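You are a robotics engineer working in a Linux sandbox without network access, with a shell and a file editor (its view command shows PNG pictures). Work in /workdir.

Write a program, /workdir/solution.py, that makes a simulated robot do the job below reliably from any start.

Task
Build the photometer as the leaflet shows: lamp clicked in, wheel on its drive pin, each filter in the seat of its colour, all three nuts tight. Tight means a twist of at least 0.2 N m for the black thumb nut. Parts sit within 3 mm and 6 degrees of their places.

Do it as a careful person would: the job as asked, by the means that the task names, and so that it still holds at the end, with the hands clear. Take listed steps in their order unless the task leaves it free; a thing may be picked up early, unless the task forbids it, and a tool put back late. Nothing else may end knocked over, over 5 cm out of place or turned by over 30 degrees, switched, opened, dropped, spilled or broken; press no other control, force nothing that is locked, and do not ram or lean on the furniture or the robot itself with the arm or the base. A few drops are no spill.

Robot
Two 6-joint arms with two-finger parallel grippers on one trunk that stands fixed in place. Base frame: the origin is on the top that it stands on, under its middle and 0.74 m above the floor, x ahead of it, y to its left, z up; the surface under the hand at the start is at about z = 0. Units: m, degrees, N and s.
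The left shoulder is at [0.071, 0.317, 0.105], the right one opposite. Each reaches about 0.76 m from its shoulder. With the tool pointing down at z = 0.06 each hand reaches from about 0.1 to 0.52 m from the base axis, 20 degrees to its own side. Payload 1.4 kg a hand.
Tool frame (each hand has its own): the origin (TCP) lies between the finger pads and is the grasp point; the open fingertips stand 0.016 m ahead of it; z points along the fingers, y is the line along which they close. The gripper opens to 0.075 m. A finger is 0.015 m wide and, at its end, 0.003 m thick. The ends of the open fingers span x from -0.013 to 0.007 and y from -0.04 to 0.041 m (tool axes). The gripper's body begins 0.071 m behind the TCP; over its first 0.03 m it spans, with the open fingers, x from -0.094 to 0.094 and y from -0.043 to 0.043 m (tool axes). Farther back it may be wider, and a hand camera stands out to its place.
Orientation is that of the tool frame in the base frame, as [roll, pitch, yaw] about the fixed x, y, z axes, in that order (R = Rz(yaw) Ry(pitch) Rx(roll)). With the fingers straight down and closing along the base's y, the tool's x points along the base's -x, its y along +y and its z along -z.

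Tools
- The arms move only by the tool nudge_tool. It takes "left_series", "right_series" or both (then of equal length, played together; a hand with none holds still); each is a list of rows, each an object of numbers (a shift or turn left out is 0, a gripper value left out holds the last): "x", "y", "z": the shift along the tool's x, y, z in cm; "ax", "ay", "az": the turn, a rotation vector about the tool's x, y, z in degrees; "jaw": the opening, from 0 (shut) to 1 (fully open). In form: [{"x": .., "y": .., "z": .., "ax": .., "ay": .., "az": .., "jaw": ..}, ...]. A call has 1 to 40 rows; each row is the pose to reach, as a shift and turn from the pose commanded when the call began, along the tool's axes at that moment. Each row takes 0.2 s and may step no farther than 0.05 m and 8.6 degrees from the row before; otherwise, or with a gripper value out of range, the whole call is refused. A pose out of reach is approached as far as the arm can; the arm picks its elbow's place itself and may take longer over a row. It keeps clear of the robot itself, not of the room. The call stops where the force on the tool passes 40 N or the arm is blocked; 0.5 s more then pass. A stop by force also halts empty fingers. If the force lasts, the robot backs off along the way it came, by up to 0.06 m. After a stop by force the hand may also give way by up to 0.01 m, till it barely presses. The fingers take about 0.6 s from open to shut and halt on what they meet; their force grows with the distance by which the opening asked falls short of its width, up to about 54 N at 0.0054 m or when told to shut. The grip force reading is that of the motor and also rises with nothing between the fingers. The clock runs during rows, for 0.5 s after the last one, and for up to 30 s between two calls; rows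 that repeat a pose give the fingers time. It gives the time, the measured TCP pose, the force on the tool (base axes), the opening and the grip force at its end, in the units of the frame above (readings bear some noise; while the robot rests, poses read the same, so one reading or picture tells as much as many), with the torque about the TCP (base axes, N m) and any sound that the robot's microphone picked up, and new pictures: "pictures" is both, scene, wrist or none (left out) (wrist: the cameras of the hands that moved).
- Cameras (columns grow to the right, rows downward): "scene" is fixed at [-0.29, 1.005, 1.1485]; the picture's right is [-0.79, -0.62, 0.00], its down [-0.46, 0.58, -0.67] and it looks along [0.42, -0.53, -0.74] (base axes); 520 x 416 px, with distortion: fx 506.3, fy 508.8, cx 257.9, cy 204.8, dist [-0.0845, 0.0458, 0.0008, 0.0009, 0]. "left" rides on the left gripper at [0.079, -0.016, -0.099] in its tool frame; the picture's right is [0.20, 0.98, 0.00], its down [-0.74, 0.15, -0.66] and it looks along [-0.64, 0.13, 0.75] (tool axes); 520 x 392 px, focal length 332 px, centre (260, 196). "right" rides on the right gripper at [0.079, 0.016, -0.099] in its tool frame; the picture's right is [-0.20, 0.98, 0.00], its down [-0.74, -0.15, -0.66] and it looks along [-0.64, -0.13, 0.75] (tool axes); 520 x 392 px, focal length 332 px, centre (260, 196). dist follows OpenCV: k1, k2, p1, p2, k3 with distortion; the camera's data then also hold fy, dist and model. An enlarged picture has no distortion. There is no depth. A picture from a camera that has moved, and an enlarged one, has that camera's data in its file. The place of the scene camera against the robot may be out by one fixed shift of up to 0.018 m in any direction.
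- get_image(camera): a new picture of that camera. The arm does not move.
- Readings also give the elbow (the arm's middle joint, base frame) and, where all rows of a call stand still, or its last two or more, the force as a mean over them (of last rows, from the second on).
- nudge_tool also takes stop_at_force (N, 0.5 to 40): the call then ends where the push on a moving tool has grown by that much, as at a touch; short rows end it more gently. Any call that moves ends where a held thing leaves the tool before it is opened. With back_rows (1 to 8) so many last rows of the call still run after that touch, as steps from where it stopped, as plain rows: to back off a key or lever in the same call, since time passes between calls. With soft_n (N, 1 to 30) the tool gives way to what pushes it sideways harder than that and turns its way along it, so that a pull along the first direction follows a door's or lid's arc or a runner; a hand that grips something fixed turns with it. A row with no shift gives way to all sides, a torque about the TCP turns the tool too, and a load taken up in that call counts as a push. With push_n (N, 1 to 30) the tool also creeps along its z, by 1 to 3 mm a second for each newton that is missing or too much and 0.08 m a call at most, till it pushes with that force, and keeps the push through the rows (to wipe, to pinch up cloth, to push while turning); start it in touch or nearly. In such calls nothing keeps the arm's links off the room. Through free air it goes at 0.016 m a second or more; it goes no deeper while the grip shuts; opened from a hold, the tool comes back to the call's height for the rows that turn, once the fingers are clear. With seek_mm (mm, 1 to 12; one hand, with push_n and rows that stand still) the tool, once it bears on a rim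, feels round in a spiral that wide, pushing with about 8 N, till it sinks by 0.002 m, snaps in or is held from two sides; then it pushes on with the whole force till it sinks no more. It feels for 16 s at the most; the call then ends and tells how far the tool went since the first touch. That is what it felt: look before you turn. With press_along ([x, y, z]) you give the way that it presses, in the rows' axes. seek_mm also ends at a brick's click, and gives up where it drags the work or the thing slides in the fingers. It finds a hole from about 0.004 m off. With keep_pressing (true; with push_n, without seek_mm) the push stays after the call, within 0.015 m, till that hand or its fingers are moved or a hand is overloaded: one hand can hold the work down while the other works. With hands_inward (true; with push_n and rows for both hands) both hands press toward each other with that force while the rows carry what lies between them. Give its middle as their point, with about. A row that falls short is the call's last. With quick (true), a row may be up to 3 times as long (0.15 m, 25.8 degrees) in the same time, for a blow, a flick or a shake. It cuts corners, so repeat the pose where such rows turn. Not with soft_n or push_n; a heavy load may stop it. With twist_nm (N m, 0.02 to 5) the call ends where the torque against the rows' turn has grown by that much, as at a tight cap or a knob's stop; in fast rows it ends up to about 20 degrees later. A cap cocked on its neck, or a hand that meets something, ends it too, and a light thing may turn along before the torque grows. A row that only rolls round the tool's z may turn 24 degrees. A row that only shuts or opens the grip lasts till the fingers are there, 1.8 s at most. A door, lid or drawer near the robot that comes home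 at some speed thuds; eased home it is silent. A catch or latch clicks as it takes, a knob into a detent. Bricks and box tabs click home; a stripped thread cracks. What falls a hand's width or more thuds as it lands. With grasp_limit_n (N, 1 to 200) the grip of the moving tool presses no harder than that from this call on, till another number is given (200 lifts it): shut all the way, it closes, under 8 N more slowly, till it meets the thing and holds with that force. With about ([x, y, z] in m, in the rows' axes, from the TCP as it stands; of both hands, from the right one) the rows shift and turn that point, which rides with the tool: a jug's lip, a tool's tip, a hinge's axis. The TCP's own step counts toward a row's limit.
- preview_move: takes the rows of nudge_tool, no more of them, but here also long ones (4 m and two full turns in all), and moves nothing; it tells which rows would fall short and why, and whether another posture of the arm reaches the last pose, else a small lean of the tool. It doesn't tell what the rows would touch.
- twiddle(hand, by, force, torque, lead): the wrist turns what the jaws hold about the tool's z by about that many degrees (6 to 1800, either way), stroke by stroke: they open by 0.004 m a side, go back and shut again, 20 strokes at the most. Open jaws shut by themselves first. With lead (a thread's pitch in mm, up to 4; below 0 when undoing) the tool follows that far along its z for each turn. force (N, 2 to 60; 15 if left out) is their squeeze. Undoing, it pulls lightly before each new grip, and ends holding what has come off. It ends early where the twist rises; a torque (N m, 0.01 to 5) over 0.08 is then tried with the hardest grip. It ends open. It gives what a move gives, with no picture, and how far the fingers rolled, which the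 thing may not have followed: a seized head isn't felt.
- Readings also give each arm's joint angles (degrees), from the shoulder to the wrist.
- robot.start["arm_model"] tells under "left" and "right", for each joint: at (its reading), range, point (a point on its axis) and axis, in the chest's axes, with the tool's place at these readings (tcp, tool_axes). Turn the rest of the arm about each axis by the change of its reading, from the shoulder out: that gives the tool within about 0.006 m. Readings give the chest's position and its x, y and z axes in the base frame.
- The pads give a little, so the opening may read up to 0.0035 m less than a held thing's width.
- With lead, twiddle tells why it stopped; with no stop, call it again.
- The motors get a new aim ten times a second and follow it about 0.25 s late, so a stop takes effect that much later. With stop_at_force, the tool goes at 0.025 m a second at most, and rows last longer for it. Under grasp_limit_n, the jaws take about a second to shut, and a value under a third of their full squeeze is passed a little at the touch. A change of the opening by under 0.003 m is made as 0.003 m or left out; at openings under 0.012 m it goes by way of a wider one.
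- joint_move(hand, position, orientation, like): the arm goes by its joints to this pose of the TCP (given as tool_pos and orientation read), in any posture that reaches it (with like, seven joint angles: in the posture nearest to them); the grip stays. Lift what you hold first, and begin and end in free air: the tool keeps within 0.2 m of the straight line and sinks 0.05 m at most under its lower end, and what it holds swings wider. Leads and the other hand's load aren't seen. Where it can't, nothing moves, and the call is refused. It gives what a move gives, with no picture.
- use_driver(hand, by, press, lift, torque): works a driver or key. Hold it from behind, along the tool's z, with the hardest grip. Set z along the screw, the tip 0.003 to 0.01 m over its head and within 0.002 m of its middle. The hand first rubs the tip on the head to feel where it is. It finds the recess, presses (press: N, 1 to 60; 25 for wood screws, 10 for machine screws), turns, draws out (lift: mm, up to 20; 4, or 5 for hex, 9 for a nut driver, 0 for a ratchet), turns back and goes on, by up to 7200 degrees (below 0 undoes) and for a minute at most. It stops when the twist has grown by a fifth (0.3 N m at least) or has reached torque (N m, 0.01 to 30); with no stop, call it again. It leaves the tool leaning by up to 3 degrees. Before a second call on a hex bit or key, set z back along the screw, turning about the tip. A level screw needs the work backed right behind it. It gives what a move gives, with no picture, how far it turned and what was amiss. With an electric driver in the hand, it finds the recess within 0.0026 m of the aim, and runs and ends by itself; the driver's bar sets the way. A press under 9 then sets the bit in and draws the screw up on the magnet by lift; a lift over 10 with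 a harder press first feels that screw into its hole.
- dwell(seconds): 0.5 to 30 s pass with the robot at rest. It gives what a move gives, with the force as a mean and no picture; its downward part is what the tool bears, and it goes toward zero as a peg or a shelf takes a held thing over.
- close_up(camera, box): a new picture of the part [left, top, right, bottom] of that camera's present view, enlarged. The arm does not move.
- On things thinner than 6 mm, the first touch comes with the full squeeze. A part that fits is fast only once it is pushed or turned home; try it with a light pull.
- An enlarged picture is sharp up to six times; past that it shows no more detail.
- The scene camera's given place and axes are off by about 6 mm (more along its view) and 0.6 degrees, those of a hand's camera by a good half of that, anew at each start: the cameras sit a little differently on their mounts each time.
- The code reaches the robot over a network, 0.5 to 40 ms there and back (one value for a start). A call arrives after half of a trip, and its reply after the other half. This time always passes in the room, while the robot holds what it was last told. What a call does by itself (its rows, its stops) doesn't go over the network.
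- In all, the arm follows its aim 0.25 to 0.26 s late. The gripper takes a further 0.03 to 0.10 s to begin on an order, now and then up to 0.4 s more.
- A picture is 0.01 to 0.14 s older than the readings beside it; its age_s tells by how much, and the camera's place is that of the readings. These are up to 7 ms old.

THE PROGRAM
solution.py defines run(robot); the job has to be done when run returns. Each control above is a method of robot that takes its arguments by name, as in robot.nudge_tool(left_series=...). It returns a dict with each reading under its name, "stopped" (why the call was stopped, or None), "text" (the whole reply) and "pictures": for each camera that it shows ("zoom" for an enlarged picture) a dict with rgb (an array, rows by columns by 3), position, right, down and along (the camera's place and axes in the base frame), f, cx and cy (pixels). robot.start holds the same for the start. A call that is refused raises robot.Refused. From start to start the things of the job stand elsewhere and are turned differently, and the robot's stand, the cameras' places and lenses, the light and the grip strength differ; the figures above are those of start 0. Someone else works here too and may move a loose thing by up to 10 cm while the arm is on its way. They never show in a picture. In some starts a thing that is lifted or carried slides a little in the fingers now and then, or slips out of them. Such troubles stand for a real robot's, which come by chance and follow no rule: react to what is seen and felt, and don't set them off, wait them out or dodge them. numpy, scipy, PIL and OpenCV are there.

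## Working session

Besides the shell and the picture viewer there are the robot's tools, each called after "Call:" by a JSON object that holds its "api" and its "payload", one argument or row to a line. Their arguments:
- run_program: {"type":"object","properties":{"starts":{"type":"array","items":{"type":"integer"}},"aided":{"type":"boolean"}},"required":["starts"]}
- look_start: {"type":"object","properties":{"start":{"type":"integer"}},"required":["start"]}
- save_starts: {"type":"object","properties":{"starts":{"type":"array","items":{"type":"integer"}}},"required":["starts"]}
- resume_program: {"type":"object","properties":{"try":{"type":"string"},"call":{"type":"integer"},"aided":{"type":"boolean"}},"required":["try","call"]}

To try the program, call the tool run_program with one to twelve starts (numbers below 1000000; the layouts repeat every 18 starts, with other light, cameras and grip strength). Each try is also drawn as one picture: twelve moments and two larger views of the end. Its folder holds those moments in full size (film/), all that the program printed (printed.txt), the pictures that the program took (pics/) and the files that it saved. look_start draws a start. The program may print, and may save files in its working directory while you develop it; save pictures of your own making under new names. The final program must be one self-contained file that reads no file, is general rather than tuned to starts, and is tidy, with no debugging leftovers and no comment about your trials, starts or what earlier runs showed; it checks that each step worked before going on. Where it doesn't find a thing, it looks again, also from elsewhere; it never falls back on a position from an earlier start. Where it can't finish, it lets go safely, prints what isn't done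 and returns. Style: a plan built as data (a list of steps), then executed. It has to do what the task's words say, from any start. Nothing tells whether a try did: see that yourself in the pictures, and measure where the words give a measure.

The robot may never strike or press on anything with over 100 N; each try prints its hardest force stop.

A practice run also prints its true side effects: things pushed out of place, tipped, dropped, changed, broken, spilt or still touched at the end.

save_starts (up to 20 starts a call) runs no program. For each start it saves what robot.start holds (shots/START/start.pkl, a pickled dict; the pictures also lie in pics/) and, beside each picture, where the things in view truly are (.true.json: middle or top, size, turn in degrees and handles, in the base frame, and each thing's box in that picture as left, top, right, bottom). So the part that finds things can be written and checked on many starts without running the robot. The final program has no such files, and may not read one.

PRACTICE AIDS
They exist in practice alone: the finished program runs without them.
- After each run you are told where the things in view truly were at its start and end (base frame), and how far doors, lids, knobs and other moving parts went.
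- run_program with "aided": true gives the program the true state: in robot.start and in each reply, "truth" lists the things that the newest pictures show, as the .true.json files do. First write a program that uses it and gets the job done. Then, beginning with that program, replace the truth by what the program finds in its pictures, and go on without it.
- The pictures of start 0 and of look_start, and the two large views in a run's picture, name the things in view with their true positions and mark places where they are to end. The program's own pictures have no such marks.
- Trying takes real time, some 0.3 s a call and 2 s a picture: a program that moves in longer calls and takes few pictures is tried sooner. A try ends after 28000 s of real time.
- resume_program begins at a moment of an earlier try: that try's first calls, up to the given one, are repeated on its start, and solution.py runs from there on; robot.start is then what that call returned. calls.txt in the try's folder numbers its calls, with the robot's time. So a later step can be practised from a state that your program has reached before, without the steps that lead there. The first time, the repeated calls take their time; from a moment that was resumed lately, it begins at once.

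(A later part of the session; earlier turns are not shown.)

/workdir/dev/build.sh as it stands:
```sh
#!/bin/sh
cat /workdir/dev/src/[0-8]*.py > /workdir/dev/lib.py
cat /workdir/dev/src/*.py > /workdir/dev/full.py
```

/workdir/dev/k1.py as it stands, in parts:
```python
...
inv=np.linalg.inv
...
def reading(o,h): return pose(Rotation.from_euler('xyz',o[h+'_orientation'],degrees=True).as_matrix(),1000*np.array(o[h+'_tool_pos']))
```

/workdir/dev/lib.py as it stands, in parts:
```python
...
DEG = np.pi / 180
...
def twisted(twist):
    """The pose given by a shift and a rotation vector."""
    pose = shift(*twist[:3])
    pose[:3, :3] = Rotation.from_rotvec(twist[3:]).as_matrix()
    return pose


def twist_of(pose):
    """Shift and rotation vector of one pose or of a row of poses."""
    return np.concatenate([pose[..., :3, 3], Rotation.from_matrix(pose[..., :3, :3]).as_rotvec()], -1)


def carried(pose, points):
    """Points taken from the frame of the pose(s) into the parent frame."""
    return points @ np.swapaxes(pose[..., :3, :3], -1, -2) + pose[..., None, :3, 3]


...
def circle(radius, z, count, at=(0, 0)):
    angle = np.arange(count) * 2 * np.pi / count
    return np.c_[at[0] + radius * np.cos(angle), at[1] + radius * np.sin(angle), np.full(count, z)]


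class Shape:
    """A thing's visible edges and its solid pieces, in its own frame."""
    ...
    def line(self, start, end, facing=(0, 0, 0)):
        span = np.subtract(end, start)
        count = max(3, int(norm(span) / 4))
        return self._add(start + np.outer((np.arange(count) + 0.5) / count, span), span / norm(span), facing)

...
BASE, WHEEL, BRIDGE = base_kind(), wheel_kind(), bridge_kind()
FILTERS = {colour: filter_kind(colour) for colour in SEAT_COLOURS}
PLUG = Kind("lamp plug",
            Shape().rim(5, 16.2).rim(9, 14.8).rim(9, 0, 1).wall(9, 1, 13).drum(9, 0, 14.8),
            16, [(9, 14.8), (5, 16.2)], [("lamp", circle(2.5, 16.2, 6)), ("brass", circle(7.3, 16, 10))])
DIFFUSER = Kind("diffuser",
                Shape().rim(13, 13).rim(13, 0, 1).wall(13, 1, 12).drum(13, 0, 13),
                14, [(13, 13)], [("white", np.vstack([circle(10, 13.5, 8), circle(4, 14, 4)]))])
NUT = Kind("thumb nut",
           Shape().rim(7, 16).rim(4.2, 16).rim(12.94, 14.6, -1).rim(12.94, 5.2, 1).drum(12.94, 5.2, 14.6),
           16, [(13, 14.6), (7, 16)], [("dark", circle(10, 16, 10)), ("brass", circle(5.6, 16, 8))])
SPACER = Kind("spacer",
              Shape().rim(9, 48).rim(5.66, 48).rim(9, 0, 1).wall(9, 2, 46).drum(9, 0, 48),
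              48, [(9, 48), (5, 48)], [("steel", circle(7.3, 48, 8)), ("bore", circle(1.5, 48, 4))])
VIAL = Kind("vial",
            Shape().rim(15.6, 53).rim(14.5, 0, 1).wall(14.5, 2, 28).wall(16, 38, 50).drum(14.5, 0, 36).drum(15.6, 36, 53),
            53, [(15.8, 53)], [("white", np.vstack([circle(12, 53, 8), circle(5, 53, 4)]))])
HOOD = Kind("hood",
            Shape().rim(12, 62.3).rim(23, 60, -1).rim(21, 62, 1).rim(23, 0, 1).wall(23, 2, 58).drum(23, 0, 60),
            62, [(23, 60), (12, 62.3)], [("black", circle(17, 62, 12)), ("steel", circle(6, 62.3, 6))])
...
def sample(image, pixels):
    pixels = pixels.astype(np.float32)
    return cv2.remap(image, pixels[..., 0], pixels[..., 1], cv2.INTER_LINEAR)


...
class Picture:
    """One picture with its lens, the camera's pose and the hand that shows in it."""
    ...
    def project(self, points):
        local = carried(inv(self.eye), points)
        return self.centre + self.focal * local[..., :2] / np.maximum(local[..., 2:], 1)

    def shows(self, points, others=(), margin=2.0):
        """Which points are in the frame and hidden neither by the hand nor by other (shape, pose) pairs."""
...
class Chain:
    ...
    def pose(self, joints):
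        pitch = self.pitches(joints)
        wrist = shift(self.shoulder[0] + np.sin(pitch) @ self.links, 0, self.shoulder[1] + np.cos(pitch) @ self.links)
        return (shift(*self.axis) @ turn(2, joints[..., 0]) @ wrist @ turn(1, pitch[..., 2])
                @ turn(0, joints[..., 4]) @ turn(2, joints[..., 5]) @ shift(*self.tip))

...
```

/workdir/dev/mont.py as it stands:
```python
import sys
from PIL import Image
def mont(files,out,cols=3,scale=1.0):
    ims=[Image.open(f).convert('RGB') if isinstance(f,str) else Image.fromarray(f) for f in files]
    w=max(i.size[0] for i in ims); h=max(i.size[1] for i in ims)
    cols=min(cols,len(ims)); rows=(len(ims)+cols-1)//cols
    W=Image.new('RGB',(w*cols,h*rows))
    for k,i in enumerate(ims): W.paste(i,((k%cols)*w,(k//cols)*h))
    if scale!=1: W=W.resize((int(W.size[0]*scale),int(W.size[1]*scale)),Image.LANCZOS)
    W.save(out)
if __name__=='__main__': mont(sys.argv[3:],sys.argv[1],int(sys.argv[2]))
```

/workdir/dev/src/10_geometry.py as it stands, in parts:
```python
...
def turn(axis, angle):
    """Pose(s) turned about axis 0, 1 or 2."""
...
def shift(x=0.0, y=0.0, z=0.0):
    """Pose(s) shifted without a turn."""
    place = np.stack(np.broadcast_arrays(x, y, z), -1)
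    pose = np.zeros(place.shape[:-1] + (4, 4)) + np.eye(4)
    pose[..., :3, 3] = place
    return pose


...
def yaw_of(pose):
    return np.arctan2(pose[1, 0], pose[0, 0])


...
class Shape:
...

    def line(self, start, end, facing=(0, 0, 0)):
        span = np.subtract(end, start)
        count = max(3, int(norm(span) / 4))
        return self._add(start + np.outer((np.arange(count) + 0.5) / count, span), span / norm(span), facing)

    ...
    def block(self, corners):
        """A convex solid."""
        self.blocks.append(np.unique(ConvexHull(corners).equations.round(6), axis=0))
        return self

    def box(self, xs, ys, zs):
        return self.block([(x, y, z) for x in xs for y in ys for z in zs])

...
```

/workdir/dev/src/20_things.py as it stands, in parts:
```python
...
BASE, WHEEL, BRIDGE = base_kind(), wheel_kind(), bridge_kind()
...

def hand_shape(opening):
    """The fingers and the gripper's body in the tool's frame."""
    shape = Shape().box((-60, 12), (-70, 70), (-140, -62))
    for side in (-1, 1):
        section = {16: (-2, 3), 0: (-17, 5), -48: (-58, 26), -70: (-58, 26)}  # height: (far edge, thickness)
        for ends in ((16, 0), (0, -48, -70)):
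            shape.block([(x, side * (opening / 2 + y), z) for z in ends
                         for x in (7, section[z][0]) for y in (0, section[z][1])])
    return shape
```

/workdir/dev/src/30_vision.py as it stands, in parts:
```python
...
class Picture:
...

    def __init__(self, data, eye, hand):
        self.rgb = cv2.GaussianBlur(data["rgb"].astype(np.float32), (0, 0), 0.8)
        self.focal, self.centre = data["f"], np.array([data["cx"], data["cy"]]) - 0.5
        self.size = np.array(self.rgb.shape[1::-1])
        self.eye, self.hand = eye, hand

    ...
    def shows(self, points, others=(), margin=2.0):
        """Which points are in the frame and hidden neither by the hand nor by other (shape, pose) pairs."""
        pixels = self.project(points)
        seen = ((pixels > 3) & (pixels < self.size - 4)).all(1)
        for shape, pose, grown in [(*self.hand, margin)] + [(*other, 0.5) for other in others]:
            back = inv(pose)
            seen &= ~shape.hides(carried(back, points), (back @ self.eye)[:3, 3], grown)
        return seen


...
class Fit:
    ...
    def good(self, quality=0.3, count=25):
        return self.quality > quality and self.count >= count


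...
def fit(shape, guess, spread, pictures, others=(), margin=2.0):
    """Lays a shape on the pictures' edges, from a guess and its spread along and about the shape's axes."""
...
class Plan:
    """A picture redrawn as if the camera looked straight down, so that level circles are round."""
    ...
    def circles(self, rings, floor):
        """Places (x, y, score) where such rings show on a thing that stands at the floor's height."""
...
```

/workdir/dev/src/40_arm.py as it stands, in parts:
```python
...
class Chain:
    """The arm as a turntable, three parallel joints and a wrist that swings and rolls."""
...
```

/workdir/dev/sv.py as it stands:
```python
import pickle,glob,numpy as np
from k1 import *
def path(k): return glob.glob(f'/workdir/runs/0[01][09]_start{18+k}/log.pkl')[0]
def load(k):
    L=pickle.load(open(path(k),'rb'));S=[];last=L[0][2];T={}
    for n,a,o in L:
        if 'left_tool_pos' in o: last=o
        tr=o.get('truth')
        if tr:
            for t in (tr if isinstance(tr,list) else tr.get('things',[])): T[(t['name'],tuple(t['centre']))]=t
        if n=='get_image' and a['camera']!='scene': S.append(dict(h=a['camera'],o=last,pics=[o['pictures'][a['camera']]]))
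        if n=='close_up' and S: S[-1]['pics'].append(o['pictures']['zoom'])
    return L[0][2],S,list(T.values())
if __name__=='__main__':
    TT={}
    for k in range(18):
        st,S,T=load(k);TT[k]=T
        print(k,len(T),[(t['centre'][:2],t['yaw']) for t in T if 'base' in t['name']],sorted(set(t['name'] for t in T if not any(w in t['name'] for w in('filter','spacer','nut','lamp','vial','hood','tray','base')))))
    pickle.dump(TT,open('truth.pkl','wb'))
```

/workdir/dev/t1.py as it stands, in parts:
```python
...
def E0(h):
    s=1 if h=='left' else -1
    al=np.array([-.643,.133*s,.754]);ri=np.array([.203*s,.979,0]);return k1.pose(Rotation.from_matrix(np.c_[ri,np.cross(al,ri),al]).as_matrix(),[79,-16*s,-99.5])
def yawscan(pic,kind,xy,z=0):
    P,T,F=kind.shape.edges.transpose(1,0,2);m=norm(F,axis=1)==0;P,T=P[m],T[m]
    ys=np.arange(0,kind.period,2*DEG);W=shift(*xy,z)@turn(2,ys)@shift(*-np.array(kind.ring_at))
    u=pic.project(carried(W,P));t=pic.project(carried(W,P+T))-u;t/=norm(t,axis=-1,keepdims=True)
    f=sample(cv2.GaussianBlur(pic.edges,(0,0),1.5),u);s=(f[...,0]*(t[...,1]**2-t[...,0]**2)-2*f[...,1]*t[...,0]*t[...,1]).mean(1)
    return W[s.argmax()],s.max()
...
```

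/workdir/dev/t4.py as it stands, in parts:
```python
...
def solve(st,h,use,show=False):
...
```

View /workdir/v/a.png

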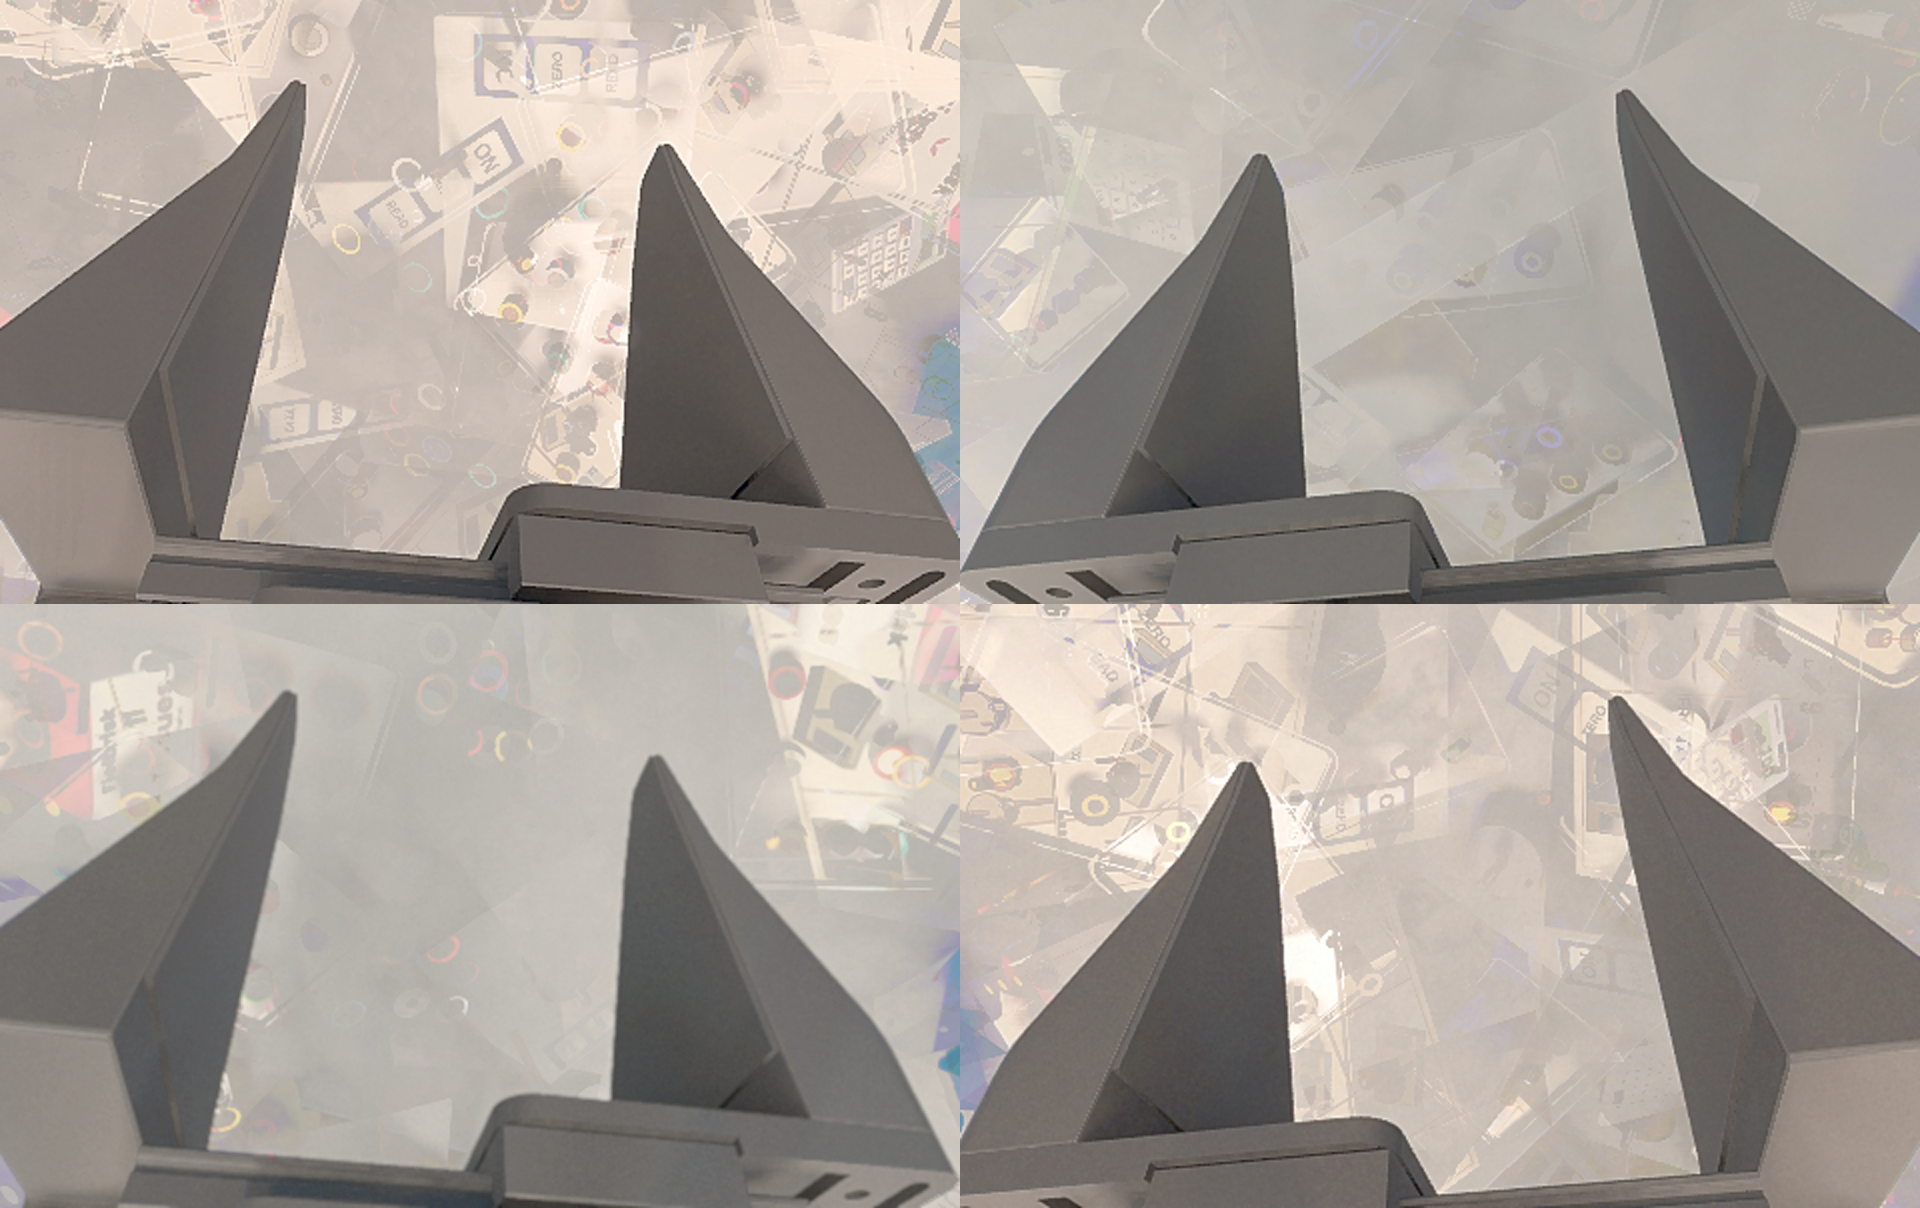

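```bash
cd /workdir/dev; cat > t7.py <<'E'
from t1 import *
M=pickle.load(open('maximg.pkl','rb'))
# nominal hand-eye from reported camera poses (mean over starts)
def camrel(o,h,p): return inv(k1.reading(o,h))@k1.pose(np.c_[p['right'],p['down'],p['along']],1000*np.array(p['position']))
EE={h:[] for h in('left','right')}
for k in range(18):
    st=pickle.load(open(f'/workdir/shots/{k}/start.pkl','rb'))
    for h in EE: EE[h].append(twist_of(inv(E0(h))@camrel(st,h,st['pictures'][h]))/[1,1,1,DEG,DEG,DEG])
for h in EE: print(h,np.mean(EE[h],0),np.std(EE[h],0))
def mk(p):
    s=Shape()
    for side in(-1,1):
        t0,t1,zk,t2,xa,xb,xc,xt=p
        s.line((7,side*(37.5+t0),14),(7,side*(37.5+t1),zk+2));s.line((7,side*(37.5+t1),zk-2),(7,side*(37.5+t2),-40))
        s.line((xb,side*37.5,-5),(xc,side*37.5,-35))
    return s
if __name__=='__main__':
  pts={}
  for (k,h),p in M.items():
    pic=Picture(p,E0(h),None);g=pic.rgb.mean(2);dark=(g<.5*(np.percentile(g[100:200],30)+np.percentile(g[250:300],15))).astype(np.uint8)
    cs,_=cv2.findContours(dark,cv2.RETR_EXTERNAL,cv2.CHAIN_APPROX_NONE);c=max(cs,key=len)[:,0].astype(float)
    c=c[(c[:,1]<300)&(c[:,0]>60)&(c[:,0]<460)]
    if h=='right': c[:,0]=519-c[:,0]
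    pts[k,h]=c
  E=E0('left');im=np.full((900,1800,3),255,np.uint8)
  for key,c in pts.items():
    ray=np.c_[(c-[259.5,195.5])/331.6,np.ones(len(c))]@E[:3,:3].T
    for side in(-1,1):
        m=(c[:,0]>255)==(side>0)
        A=E[:3,3]+ray[m]*((7-E[0,3])/ray[m,:1]);B=E[:3,3]+ray[m]*((side*37.5-E[1,3])/ray[m,1:2])
        for P in A: cv2.circle(im,(int(100+10*(side*P[1]-30)),int(300-10*P[2])),0,(255,0,0) if side<0 else (0,0,255))
        for P in B: cv2.circle(im,(int(1600+10*P[0]),int(300-10*P[2])),0,(255,0,0) if side<0 else (0,0,255))
  for v in range(0,1800,100): im[:,v]=im[:,v]//2+90
  for v in range(0,900,100): im[v]=im[v]//2+90
  mont([im],'/workdir/v/a.png',1,.8)
E
python3 t7.py
```

```text
left [-0.79  0.   -0.3   0.   -0.01 -0.01] [1.01 0.81 0.72 0.04 0.06 0.06]
right [ 0.83  0.12 -0.02  0.01 -0.01 -0.  ] [1.16 0.88 0.81 0.05 0.06 0.06]
```

View /workdir/v/a.png

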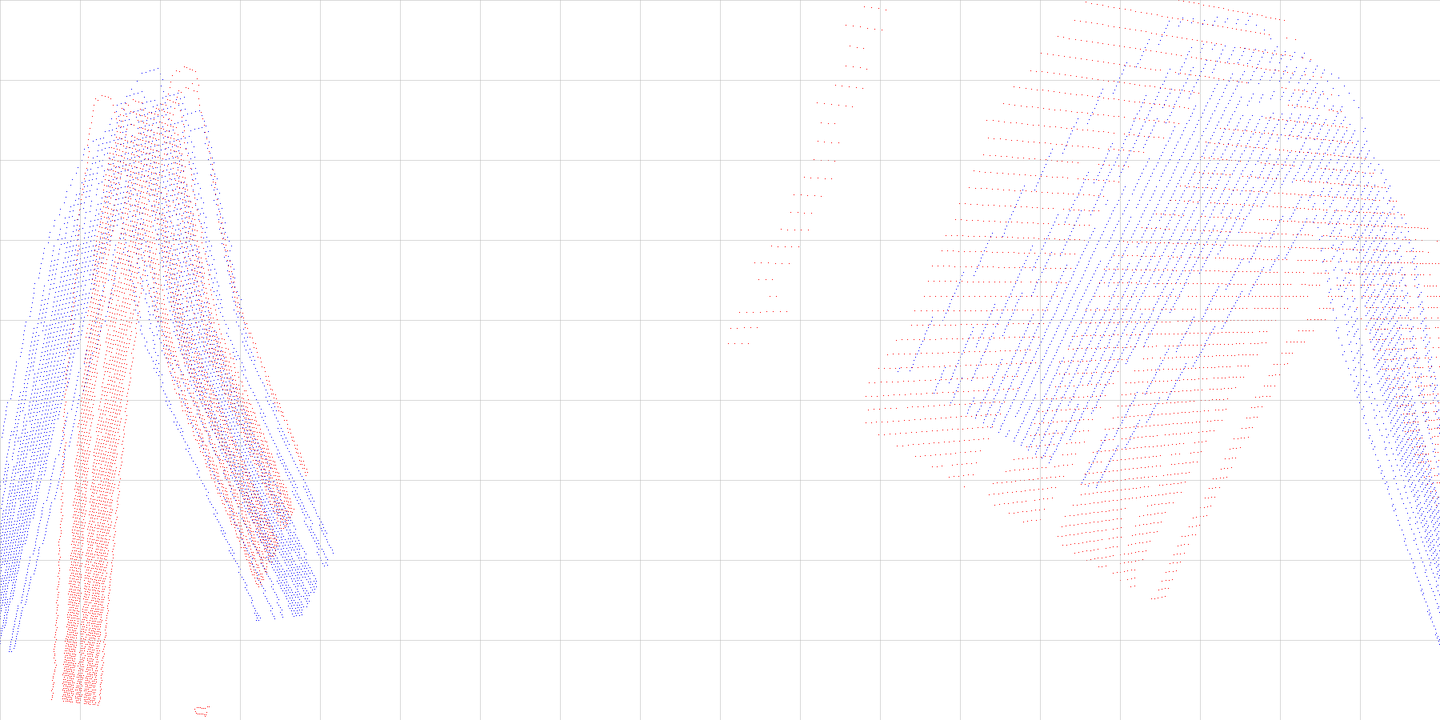

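```bash
cd /workdir/dev; cat > t8.py <<'E'
from t1 import *
from scipy.sparse import lil_matrix
M=pickle.load(open('maximg.pkl','rb'))
def camrel(o,h,p): return inv(k1.reading(o,h))@k1.pose(np.c_[p['right'],p['down'],p['along']],1000*np.array(p['position']))
D=[]
for k in range(18):
  st,S,T=load(k)
  for h in('left','right'):
    p=M[k,h];E=camrel(st,h,st['pictures'][h]);pic=Picture(p,E,None);g=pic.rgb.mean(2);dark=(g<.5*(np.percentile(g[100:200],30)+np.percentile(g[250:300],15))).astype(np.uint8)
    cs,_=cv2.findContours(dark,cv2.RETR_EXTERNAL,cv2.CHAIN_APPROX_NONE);c=max(cs,key=len)[:,0].astype(float)
    c=c[(c[:,1]<295)&(c[:,0]>60)&(c[:,0]<460)][::3]
    gx,gy=cv2.Sobel(g,-1,1,0),cv2.Sobel(g,-1,0,1);n=np.c_[sample(gx,c[None])[0],sample(gy,c[None])[0]];n/=norm(n,axis=1,keepdims=True)+1e-9
    t=np.arange(-2.5,3,.25);pr=sample(g,c[:,None]+t[:,None]*n[:,None]);w=np.maximum(np.diff(pr,axis=1),0)**3;c=c+n*((w@(t[1:]-.125))/(w.sum(1)+1e-9))[:,None]
    D.append((E,c))
p0=np.array([7,40,16, 7,42,-2, 7,62,-45, 7,16, -2,16, -12,4, -30,-14, -55,-40.])
def poly(p,s):
    o=p[:9].reshape(3,3)[::-1];i=p[9:].reshape(-1,2);return np.vstack([o,np.c_[i[:,0],np.full(len(i),37.5),i[:,1]]])*[1,s,1]
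def dist(p,E,c):
    d=[]
    for s in(-1,1):
        L=carried(inv(E),poly(p,s));u=L[:,:2]/L[:,2:]*331.6+[259.5,195.5];a,b=u[:-1],u[1:];v=b-a
        t=((c[:,None]-a)*v).sum(2)/(v*v).sum(1);lo=np.zeros(len(a));hi=np.ones(len(a));lo[0]=-.3;hi[-1]=1.5;t=np.clip(t,lo,hi)
        r=c[:,None]-a-t[...,None]*v;d.append(norm(r,axis=2)*np.sign(r[...,0]*v[:,1]-r[...,1]*v[:,0]))
    d=np.hstack(d);return d[np.arange(len(c)),abs(d).argmin(1)]
sg=np.array([2.5,2.5,2.5,.35*DEG,.35*DEG,.35*DEG]);ps=np.array([.3,1,.3,.3,5,5,.3,5,.01,.3,.3,3,.3,3,3,5,.01,5,.01]);n=len(p0)
def res(x,f):
    p=p0+x[:n]*ps;X=x[n:].reshape(-1,6);r=np.concatenate([dist(p,E@twisted(t*sg),c) for (E,c),t in zip(D,X)])
    return np.r_[r/np.sqrt(1+(r/f)**2)/1.0,x]
N=sum(len(c) for _,c in D);S=lil_matrix((N+n+6*len(D),n+6*len(D)));S[:N,:n]=1;i=0
for j,(_,c) in enumerate(D): S[i:i+len(c),n+6*j:n+6*j+6]=1;i+=len(c)
for j in range(n+6*len(D)): S[N+j,j]=1
from scipy.optimize._numdiff import approx_derivative,group_columns
gr=group_columns(S);x=np.zeros(n+6*len(D))
for f in[30]*4+[5]*4+[1]*10:
    J=approx_derivative(lambda x:res(x,f),x,'2-point',sparsity=(S,gr),abs_step=1e-4).toarray();x-=np.linalg.solve(J.T@J,J.T@res(x,f))
r=res(x,1)[:N];print('rms',r.std(),np.median(abs(r)));print(poly(p0+x[:n]*ps,1));X=x[n:].reshape(-1,6)*sg/[1,1,1,DEG,DEG,DEG];print(X.mean(0),X.std(0),abs(X).max(0))
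for k in(1,9,15): print(k,X[2*k],X[2*k+1])
E
python3 t8.py
```

```text
rms 0.23710715195247067 0.12731460662231772
[[  8.46  56.39 -45.  ]
 [  7.36  44.14 -12.74]
 [  6.29  39.94  15.56]
 [  5.94  37.5   16.2 ]
 [ -4.9   37.5   16.51]
 [-16.81  37.5    3.38]
 [-28.68  37.5  -14.  ]
 [-40.6   37.5  -40.  ]]
[-0.27  0.09 -0.08  0.12 -0.02 -0.03] [2.14 1.74 2.94 0.21 0.14 0.36] [5.11 3.86 9.78 0.46 0.33 0.72]
1 [-1.92 -2.03 -0.    0.34  0.05 -0.21] [-1.9  -1.99  1.63  0.01 -0.02  0.05]
9 [-1.91 -1.63  1.92  0.25 -0.22 -0.51] [ 2.41 -0.85  1.09  0.05  0.16  0.37]
15 [ 2.43  0.03 -2.62  0.26 -0.03 -0.38] [ 2.53  1.73 -2.96  0.38 -0.14  0.02]
```

```bash
cd /workdir/dev; python3 - <<'E'
s=open('src/20_things.py').read()
i=s.index('def hand_shape')
s=s[:i]+'''FINGER_SECTIONS = {16.3: (-5, 2.5), 3: (-17, 4.5), -13: (-29, 7), -45: (-44, 19), -71: (-58, 28)}  # z: far x, thickness


def hand_shape(opening):
    """The fingers and what else of the hand its camera sees, in the tool's frame."""
    shape = Shape().box((-60, 12), (-70, 70), (-140, -62))
    for side in (-1, 1):
        for heights in ((16.3, 3, -13), (-13, -45, -71)):
            shape.block([(x, side * (opening / 2 + y), z) for z in heights
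                         for x in (7.5, FINGER_SECTIONS[z][0]) for y in (0, FINGER_SECTIONS[z][1])])
    return shape


def open_fingers():
    """The outline of the fully open fingers against the table, in the tool's frame."""
    shape = Shape()
    outside = np.array([(6.29, 39.94, 15.56), (7.36, 44.14, -12.74), (8.29, 54.49, -40)])
    inside = np.array([(5.94, 37.5, 16.2), (-4.9, 37.5, 16.51), (-16.81, 37.5, 3.38), (-28.68, 37.5, -14)])
    for corners in (outside, inside, outside * [1, -1, 1], inside * [1, -1, 1]):
        for start, end in zip(corners, corners[1:]):
            shape.line(start, end, step=1.5)
    return shape
'''
open('src/20_things.py','w').write(s)
s=open('src/10_geometry.py').read()
s=s.replace("def line(self, start, end, facing=(0, 0, 0)):","def line(self, start, end, facing=(0, 0, 0), step=4):").replace("int(norm(span) / 4)","int(norm(span) / step)")
open('src/10_geometry.py','w').write(s)
s=open('src/40_arm.py').read()
s+='''

def pose_read(reply, side):
    pose = shift(*np.multiply(reply[side + "_tool_pos"], 1000))
    pose[:3, :3] = Rotation.from_euler("xyz", reply[side + "_orientation"], degrees=True).as_matrix()
    return pose


def camera_read(data):
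    pose = shift(*np.multiply(data["position"], 1000))
    pose[:3, :3] = Rotation.from_matrix(np.c_[data["right"], data["down"], data["along"]]).as_matrix()
    return pose


class Calibration:
    """Where an arm's tool and camera truly are: its stand, its joints' zeros and its camera all sit a little off."""
    SPREAD = np.array([(3, 3, 3, DEG, DEG, DEG),
                       (0.3 * DEG, DEG, 1.5 * DEG, 3 * DEG, 3 * DEG, 3 * DEG),
                       (2.5, 2.5, 3, 0.35 * DEG, 0.35 * DEG, 0.35 * DEG)])

    def __init__(self, start, side):
        self.chain = Chain(start["arm_model"][side], start["chest position"])
        self.given_camera = inv(pose_read(start, side)) @ camera_read(start["pictures"][side])
        self.base_views, self.finger_view = [], None
        self.set(np.zeros(18))

    def set(self, errors):
        self.errors = errors
        stand, self.zeros, camera = errors.reshape(3, 6) * self.SPREAD
        self.stand = shift(*self.chain.axis) @ twisted(stand) @ shift(*-self.chain.axis)
        self.camera = self.given_camera @ twisted(camera)

    def tool(self, joints):
        return self.stand @ self.chain.pose(joints + self.zeros)

    def joints(self, tool):
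        return self.chain.joints(inv(self.stand) @ tool) - self.zeros

    @staticmethod
    def weights(found, shift_noise, turn_noise):
        """Turns the twist by which a fitted pose is missed into a multiple of its noise."""
        noise = np.diag(np.repeat([shift_noise, turn_noise * DEG], 3) ** 2)
        return inv(np.linalg.cholesky(noise + 9 * inv(found.certainty + 1e-3 * np.eye(6))))

    def add_fingers(self, pictures):
        """The fingers are the one dark thing that stays in place while the hand moves."""
        bright = dict(pictures[0].data, rgb=np.sort([picture.data["rgb"] for picture in pictures], 0)[-2])
        found = fit(open_fingers(), np.eye(4), [3, 3, 3, 0.5, 0.5, 0.5], [Picture(bright, self.given_camera)])
        if found.good(0.6):
            self.finger_view = inv(self.given_camera) @ found.pose, self.weights(found, 0.2, 0.2)
        return self.finger_view is not None

    def add_base(self, joints, eye, found):
        self.base_views.append((joints, inv(eye) @ found.pose, self.weights(found, 0.6, 0.15)))

    def misfit(self, base):
        """How badly the views so far agree with the errors as they are set, and with the base at that pose."""
        misses = [np.zeros(0)]
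        if self.finger_view:
            misses.append(self.finger_view[1] @ twist_of(self.camera @ self.finger_view[0]))
        if self.base_views:
            joints, seen, weights = map(np.array, zip(*self.base_views))
            twists = twist_of(inv(base) @ self.tool(joints) @ self.camera @ seen)
            misses.append(np.einsum("nij,nj->ni", weights, twists).ravel())
        misses = np.concatenate(misses)
        return np.r_[self.errors, misses / (1 + (misses / 3) ** 2) ** 0.25]


def calibrate(calibrations, base):
    """Solves for all arms' errors together with the pose of the base, which it returns."""
    def misfit(values):
        for calibration, errors in zip(calibrations, values[3:].reshape(-1, 18)):
            calibration.set(errors)
        return np.concatenate([calibration.misfit(placed(values)) for calibration in calibrations])

    def placed(values):
        return base @ shift(*values[:2]) @ turn(2, values[2] * DEG)

    best = least_squares(misfit, np.r_[0, 0, 0, np.ravel([each.errors for each in calibrations])], method="lm",
                         x_scale=1.0, xtol=1e-4, ftol=1e-5).x
    misfit(best)
    return placed(best)
'''
open('src/40_arm.py','w').write(s)
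s=open('src/30_vision.py').read()
s=s.replace('''    def __init__(self, data, eye, hand):
        self.rgb''','''    def __init__(self, data, eye, hand=None):
        self.data = data
        self.rgb''').replace("for shape, pose, grown in [(*self.hand, margin)] + [(*other, 0.5) for other in others]:","for shape, pose, grown in [(*other, 0.5) for other in others] + ([(*self.hand, margin)] if self.hand else []):")
open('src/30_vision.py','w').write(s)
E
sh build.sh; cat > t9.py <<'E'
from t1 import *
OUT={}
for k in range(18):
    st,S,T=load(k);t=time.time();C={h:Calibration(st,h) for h in('left','right')};base=None
    for s in S:
        c=C[s['h']];s['q']=c.chain.joints(pose_read(s['o'],s['h']));tool=c.tool(s['q']);s['pic']=pic=Picture(s['pics'][0],tool@c.camera,(hand_shape(75),tool))
        cs=[c_ for c_ in Plan(pic).circles(BASE.rings,0) if 150<c_[0]<480 and abs(c_[1])<450][:4]
        cs=[yawscan(pic,BASE,c_[:2]) for c_ in cs]
        if not cs: continue
        W,sc=max(cs,key=lambda a:a[1])
        if sc<.1: continue
        F=fit(BASE.shape,W,[3,3,10,2,2,2],[pic])
        if F.good(.6,150):
            F=fit(BASE.shape,F.pose,[2,2,5,2,2,2],[pic]);c.add_base(s['q'],pic.eye,F);base=shift(*F.pose[:2,3])@turn(2,yaw_of(F.pose))
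    ok=[C[h].add_fingers([s['pic'] for s in S if s['h']==h]) for h in C];t=time.time()
    base=calibrate(list(C.values()),base)
    print(k,ok,[len(c.base_views) for c in C.values()],base[:2,3],round(yaw_of(base)/DEG,1),f'{time.time()-t:.2f}s',[round(np.sqrt((c.misfit(base)[18:]**2).mean()),2) for c in C.values()],*[c.zeros[3:]/DEG for c in C.values()])
    OUT[k]=base,{h:C[h].errors for h in C}
pickle.dump(OUT,open('survcal.pkl','wb'))
E
python3 t9.py
```

```text
0 [True, True] [4, 0] [324.47 192.91] -90.5 0.19s [np.float64(0.88), np.float64(0.36)] [ 2.57  1.3  -2.46] [0. 0. 0.]
1 [True, True] [2, 3] [323.08 -99.26] -90.3 0.28s [np.float64(0.61), np.float64(0.48)] [ 3.14  0.3  -2.67] [ 2.68 -2.59  0.36]
2 [True, True] [3, 2] [338.37  44.28] -90.8 0.26s [np.float64(0.44), np.float64(0.41)] [-1.33 -0.04 -0.52] [ 0.55 -0.53 -1.47]
3 [True, True] [4, 1] [334.39 203.02] -89.5 0.20s [np.float64(0.59), np.float64(0.22)] [0.02 0.42 2.29] [ 1.06 -0.82  2.13]
4 [True, True] [2, 2] [329.95  -1.69] -90.2 0.27s [np.float64(0.47), np.float64(0.2)] [ 1.39  0.62 -5.47] [ 1.09 -0.6   1.04]
5 [True, True] [1, 3] [ 322.92 -103.97] -91.1 0.25s [np.float64(0.23), np.float64(0.32)] [1.75 1.66 1.89] [ 3.73  0.56 -0.8 ]
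6 [True, True] [2, 1] [277.94 252.03] -88.3 0.37s [np.float64(0.63), np.float64(0.26)] [ 2.05 -1.11  1.46] [1.02 0.59 1.54]
7 [True, True] [2, 2] [287.06   3.93] -89.4 0.19s [np.float64(0.29), np.float64(0.21)] [ 0.16 -0.37 -1.81] [-1.16 -0.9   0.5 ]
8 [True, True] [0, 5] [ 322.06 -297.82] -89.5 0.19s [np.float64(0.37), np.float64(0.6)] [ 0. -0. -0.] [ 2.37 -1.26 -0.99]
9 [True, True] [0, 2] [346.18 -95.4 ] -90.2 0.17s [np.float64(0.32), np.float64(0.4)] [-0. -0. -0.] [-2.71 -0.7   4.56]
10 [True, True] [1, 4] [ 343.54 -201.5 ] -89.8 0.25s [np.float64(0.26), np.float64(0.49)] [-0.22 -0.35  0.02] [-1.99  0.21 -2.89]
11 [True, True] [4, 0] [326.32 204.64] -89.3 0.15s [np.float64(0.42), np.float64(0.28)] [ 2.26 -2.4  -1.56] [0. 0. 0.]
12 [True, True] [2, 2] [338.08 -97.67] -89.3 0.31s [np.float64(0.47), np.float64(0.35)] [ 0.75  2.65 -0.7 ] [-2.32 -0.68  0.38]
13 [True, True] [4, 1] [337.54 300.33] -89.8 0.21s [np.float64(0.46), np.float64(0.26)] [-1.04  0.43  1.41] [ 0.31 -0.6  -0.22]
14 [True, True] [2, 2] [336.96 -97.16] -90.3 0.26s [np.float64(0.41), np.float64(0.38)] [-1.02  1.05  4.73] [-0.41 -2.43  0.64]
15 [True, True] [2, 3] [343.76  -0.86] -90.3 0.29s [np.float64(0.29), np.float64(0.5)] [-2.07 -1.07  1.89] [-1.77 -1.59 -3.56]
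16 [True, True] [3, 1] [338.37 202.14] -90.0 0.22s [np.float64(0.49), np.float64(0.29)] [-1.03 -0.21  2.1 ] [1.18 0.3  1.37]
17 [True, True] [4, 1] [335.17 204.65] -89.4 0.27s [np.float64(0.6), np.float64(0.23)] [-0.13 -0.98  2.16] [ 0.43 -0.54 -1.95]
```

```bash
cd /workdir/dev; cat > t10.py <<'E'
from t1 import *
CAL=pickle.load(open('survcal.pkl','rb'))
BY=[200,-100,50,200,0,-100,250,0,-300,-100,-200,200,-100,300,-100,0,200,200]
KN={'brass lamp plug':PLUG,'white lamp diffuser':DIFFUSER,'spacer tube':SPACER,'blue vial bridge':BRIDGE,'black thumb nut':NUT,'filter wheel':WHEEL,'brown standard vial':VIAL,'black sensor hood':HOOD,**{c+' colour filter':k for c,k in FILTERS.items()}}
def scene(k):
    st,S,T=load(k);base,err=CAL[k];C={h:Calibration(st,h) for h in err}
    for h in C: C[h].set(err[h])
    for s in S:
        c=C[s['h']];s['q']=c.chain.joints(pose_read(s['o'],s['h']));tool=c.tool(s['q']);s['pic']=Picture(s['pics'][0],tool@c.camera,(hand_shape(75),tool));s['ok']=len(c.base_views)
    G=base@inv(shift(285 if k in(6,7) else 335,BY[k])@turn(2,-90*DEG))
    things=[(KN[t['name']],G@shift(1000*t['centre'][0],1000*t['centre'][1],1000*t['foot_top_z'][0])@turn(2,t['yaw']*DEG)) for t in T if t['name'] in KN]
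    return st,S,base,things
if __name__=='__main__':
  D=[]
  for k in range(18):
    st,S,base,things=scene(k)
    for s in S:
        pic=s['pic'];rgb=pic.rgb[:280:4,::4].reshape(-1,3)
        for kind,W in things+[(BASE,base)]:
            if not pic.shows(carried(W,np.array([[0,0,kind.height/2.]])),margin=15)[0]: continue
            F=fit(kind.shape,W,[6,6,1,.3,.3,3 if kind.period else .01],[pic])
            if not F.good(.45,30): continue
            for name,P in kind.patches:
                P=carried(F.pose,P);P=P[pic.shows(P,[(kind.shape,F.pose@shift(0,0,-1.5))])]
                if len(P)>2: D.append(dict(k=k,h=s['h'],kind=kind.name,name=name,c=np.median(sample(pic.rgb,pic.project(P)[None])[0],0),d=norm(pic.eye[:3,3]-W[:3,3]),q=F.quality,off=norm(F.pose[:2,3]-W[:2,3])))
    for h in('left','right'):
        A=np.vstack([s['pic'].rgb[:250:4,::4].reshape(-1,3) for s in S if s['h']==h]);sat=(A.max(1)-A.min(1))/A.max(1);A=A[(sat<.3)&(A.mean(1)>70)&(A.max(1)<240)]
        g=np.median(A/A.mean(1,keepdims=True),0)*np.median(A.mean(1))
        for d in D:
            if d['k']==k and d['h']==h: d['g']=g
        print(k,h,g.round(),end=' ')
  pickle.dump(D,open('colours.pkl','wb'))
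E
python3 t10.py; python3 - <<'E'
import pickle,numpy as np,colorsys
D=pickle.load(open('/workdir/dev/colours.pkl','rb'));print()
for key in sorted({(d['kind'],d['name']) for d in D}):
    S=[d for d in D if (d['kind'],d['name'])==key and d['d']<380];c=np.array([d['c']/d['g'] for d in S]);H=np.array([colorsys.rgb_to_hsv(*x) for x in c]);H[:,0]*=360
    m=np.degrees(np.angle(np.exp(1j*np.radians(H[:,0])).mean()));H[:,0]=(H[:,0]-m+180)%360-180+m
    P=np.percentile(H,[3,15,50,85,97],axis=0).T
    print(f'{key[0]:14}{key[1]:7}{len(S):4} H',P[0].round().astype(int),'S',P[1].round(2),'V',P[2].round(2))
E
```

```text
0 left [155. 141. 131.] 0 right [141. 134. 125.] 1 left [151. 144. 138.] 1 right [150. 143. 137.] 2 left [142. 138. 133.] 2 right [156. 144. 137.] 3 left [134. 136. 137.] 3 right [121. 114. 109.] 4 left [148. 140. 131.] 4 right [146. 138. 131.] 5 left [149. 144. 136.] 5 right [152. 147. 138.] 6 left [138. 130. 121.] 6 right [128. 117. 107.] 7 left [135. 125. 117.] 7 right [140. 136. 131.] 8 left [140. 131. 130.] 8 right [143. 146. 143.] 9 left [152. 143. 134.] 9 right [155. 141. 131.] 10 left [157. 149. 144.] 10 right [139. 136. 132.] 11 left [132. 126. 119.] 11 right [143. 132. 122.] 12 left [158. 142. 126.] 12 right [155. 145. 136.] 13 left [140. 129. 122.] 13 right [135. 127. 121.] 14 left [131. 128. 124.] 14 right [140. 133. 127.] 15 left [147. 146. 146.] 15 right [127. 123. 119.] 16 left [149. 134. 121.] 16 right [190. 185. 178.] 17 left [171. 169. 165.] 17 right [149. 138. 131.] Traceback (most recent call last):
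  File "<stdin>", line 4, in <module>
IndexError: too many indices for array: array is 1-dimensional, but 2 were indexed
```

```bash
cd /workdir/dev; cat > t11.py <<'E'
import pickle,numpy as np,colorsys
D=pickle.load(open('/workdir/dev/colours.pkl','rb'));print()
for key in sorted({(d['kind'],d['name']) for d in D}):
    S=[d for d in D if (d['kind'],d['name'])==key and d['d']<400]
    if not S: print(key);continue
    c=np.array([d['c']/d['g'] for d in S]);H=np.array([colorsys.rgb_to_hsv(*x) for x in c]);H[:,0]*=360
    m=np.degrees(np.angle(np.exp(1j*np.radians(H[:,0])).mean()));H[:,0]=(H[:,0]-m+180)%360-180+m
    P=np.percentile(H,[2,15,50,85,98],axis=0).T
    print(f'{key[0][:9]:10}{key[1]:7}{len(S):4} H',P[0].round().astype(int),'S',(100*P[1]).astype(int),'V',(100*P[2]).astype(int),'q%.2f'%np.median([d['q'] for d in S]))
E
python3 t11.py
```

```text
('base', 'label')
base      pale      1 H [43 43 43 43 43] S [6 6 6 6 6] V [135 135 135 135 135] q0.84
blue filt blue      2 H [-129 -128 -126 -125 -124] S [53 55 59 63 65] V [120 120 123 125 126] q0.94
bridge    navy      1 H [-143 -143 -143 -143 -143] S [62 62 62 62 62] V [120 120 120 120 120] q0.96
diffuser  white     3 H [-199 -193 -177 -154 -145] S [1 1 2 7 8] V [169 170 172 180 183] q0.93
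green fil green     1 H [117 117 117 117 117] S [47 47 47 47 47] V [109 109 109 109 109] q0.92
('hood', 'black')
('hood', 'steel')
lamp plug brass     2 H [41 41 41 41 41] S [62 62 64 65 66] V [103 106 113 121 124] q0.96
lamp plug lamp      2 H [54 56 61 66 68] S [50 50 51 52 52] V [170 170 172 174 174] q0.96
orange fi orange    3 H [ 24  24  24 134 175] S [47 52 66 67 68] V [136 137 138 150 154] q0.94
purple fi purple    3 H [-75 -75 -74 -73 -73] S [47 47 48 52 54] V [110 111 113 123 127] q0.93
red filte red       5 H [ 2  2  2 19 41] S [ 7 38 64 66 68] V [119 120 131 143 157] q0.96
spacer    bore      1 H [11 11 11 11 11] S [2 2 2 2 2] V [50 50 50 50 50] q0.82
spacer    steel     2 H [-126 -126 -126 -125 -125] S [2 2 3 4 4] V [ 65  74  98 122 131] q0.70
teal filt teal      2 H [-179 -179 -179 -179 -179] S [51 52 55 58 59] V [122 124 129 134 136] q0.95
thumb nut brass     3 H [40 41 41 41 41] S [62 63 64 64 64] V [103 105 109 125 130] q0.96
thumb nut dark      3 H [25 26 28 28 28] S [ 5  6  9 10 11] V [42 43 46 48 49] q0.96
('vial', 'white')
('wheel', 'black')
('wheel', 'blue')
('wheel', 'green')
('wheel', 'orange')
('wheel', 'purple')
('wheel', 'red')
('wheel', 'teal')
('wheel', 'white')
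('wheel', 'yellow')
white fil white     2 H [37 39 44 49 51] S [ 4 12 32 52 60] V [146 148 155 161 163] q0.92
yellow fi yellow    2 H [51 51 51 51 51] S [65 65 66 67 67] V [142 143 145 146 147] q0.95
```

```bash
cd /workdir/dev; sed -i "s/d\['d'\]<400/d['d']<600 and d['off']<9/" t11.py; python3 t11.py; python3 -c "
import pickle,numpy as np
D=pickle.load(open('/workdir/dev/colours.pkl','rb'));print(np.percentile([d['d'] for d in D],[5,25,50,75,95]),np.percentile([d['off'] for d in D],[5,25,50,75,95]))"
```

```text
base      label    42 H [-145 -143 -142 -141 -139] S [39 49 57 61 63] V [ 85 107 115 124 127] q0.88
base      pale     49 H [36 38 41 43 51] S [4 4 5 5 6] V [130 137 146 153 160] q0.88
blue filt blue     32 H [-129 -127 -125 -124  -72] S [25 41 52 60 65] V [ 96 106 119 129 134] q0.93
bridge    navy     33 H [-145 -144 -144 -143 -141] S [56 64 68 71 74] V [103 110 118 126 133] q0.89
diffuser  white    29 H [ 20  37 107 185 216] S [0 0 1 3 7] V [143 153 167 172 184] q0.86
green fil green    26 H [114 116 120 122 205] S [20 32 45 50 52] V [ 83  90 100 110 117] q0.91
hood      black    14 H [-148 -143  -67   23   26] S [2 3 5 6 8] V [31 35 41 53 58] q0.93
hood      steel    14 H [-194 -161 -147 -124   -1] S [ 0  1 10 22 27] V [103 108 133 154 174] q0.93
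lamp plug brass    33 H [40 41 42 45 60] S [22 48 61 66 69] V [ 79  96 124 146 165] q0.91
lamp plug lamp     33 H [49 51 54 61 68] S [19 46 50 55 56] V [144 157 166 173 181] q0.91
orange fi orange   21 H [19 22 23 24 26] S [41 56 66 70 73] V [123 141 151 159 166] q0.93
purple fi purple   21 H [-90 -78 -75 -74 -73] S [12 40 51 55 56] V [ 80 100 109 119 140] q0.93
red filte red      31 H [-1  1  2  3  4] S [31 45 61 66 67] V [ 86 115 128 135 138] q0.94
spacer    bore     49 H [-149 -130   14   23   33] S [ 0  2  4 12 21] V [20 30 37 47 54] q0.72
spacer    steel    52 H [-157 -148 -122  -28   11] S [ 0  0  1  4 11] V [103 127 146 165 196] q0.72
teal filt teal     13 H [143 179 181 181 182] S [ 7 28 48 56 60] V [111 125 134 142 149] q0.92
thumb nut brass    44 H [40 40 41 52 56] S [12 41 61 64 66] V [ 63 104 136 159 167] q0.97
thumb nut dark     44 H [15 21 28 40 51] S [ 4  5 11 20 35] V [36 42 49 62 85] q0.97
vial      white    20 H [ 34  37 106 182 204] S [0 0 1 2 3] V [153 158 165 173 181] q0.88
wheel     black    47 H [-165  -99  -12   20   40] S [0 1 3 4 5] V [29 31 34 39 43] q0.92
wheel     blue     46 H [-131 -130 -129 -127 -126] S [51 57 64 69 72] V [ 82  89 101 110 120] q0.92
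wheel     green    45 H [122 125 126 128 130] S [40 45 52 56 59] V [71 74 83 89 96] q0.92
wheel     orange   45 H [22 23 24 25 26] S [63 65 70 72 73] V [109 117 128 136 143] q0.92
wheel     purple   45 H [-81 -79 -77 -76 -75] S [44 49 54 57 58] V [ 74  82  89  98 104] q0.92
wheel     red      44 H [-1  0  0  1  1] S [59 62 65 68 69] V [ 91  97 108 113 122] q0.92
wheel     teal     46 H [-180 -179 -178 -177 -177] S [44 50 57 61 63] V [ 94  99 111 121 131] q0.92
wheel     white    44 H [ 25  36  85 183 212] S [0 0 1 2 6] V [117 124 134 149 158] q0.92
wheel     yellow   45 H [50 50 51 53 54] S [55 59 65 68 70] V [117 122 133 143 152] q0.92
white fil white    27 H [ 30  33  41  64 129] S [0 1 2 3 4] V [139 147 157 165 172] q0.75
yellow fi yellow   24 H [48 49 50 52 57] S [25 39 59 64 68] V [139 147 158 164 169] q0.92
[403.45701021 434.41824671 460.74438612 505.44851032 691.20328438] [ 0.29774306  1.3824938   2.51601334  3.84055505 14.27972998]
```

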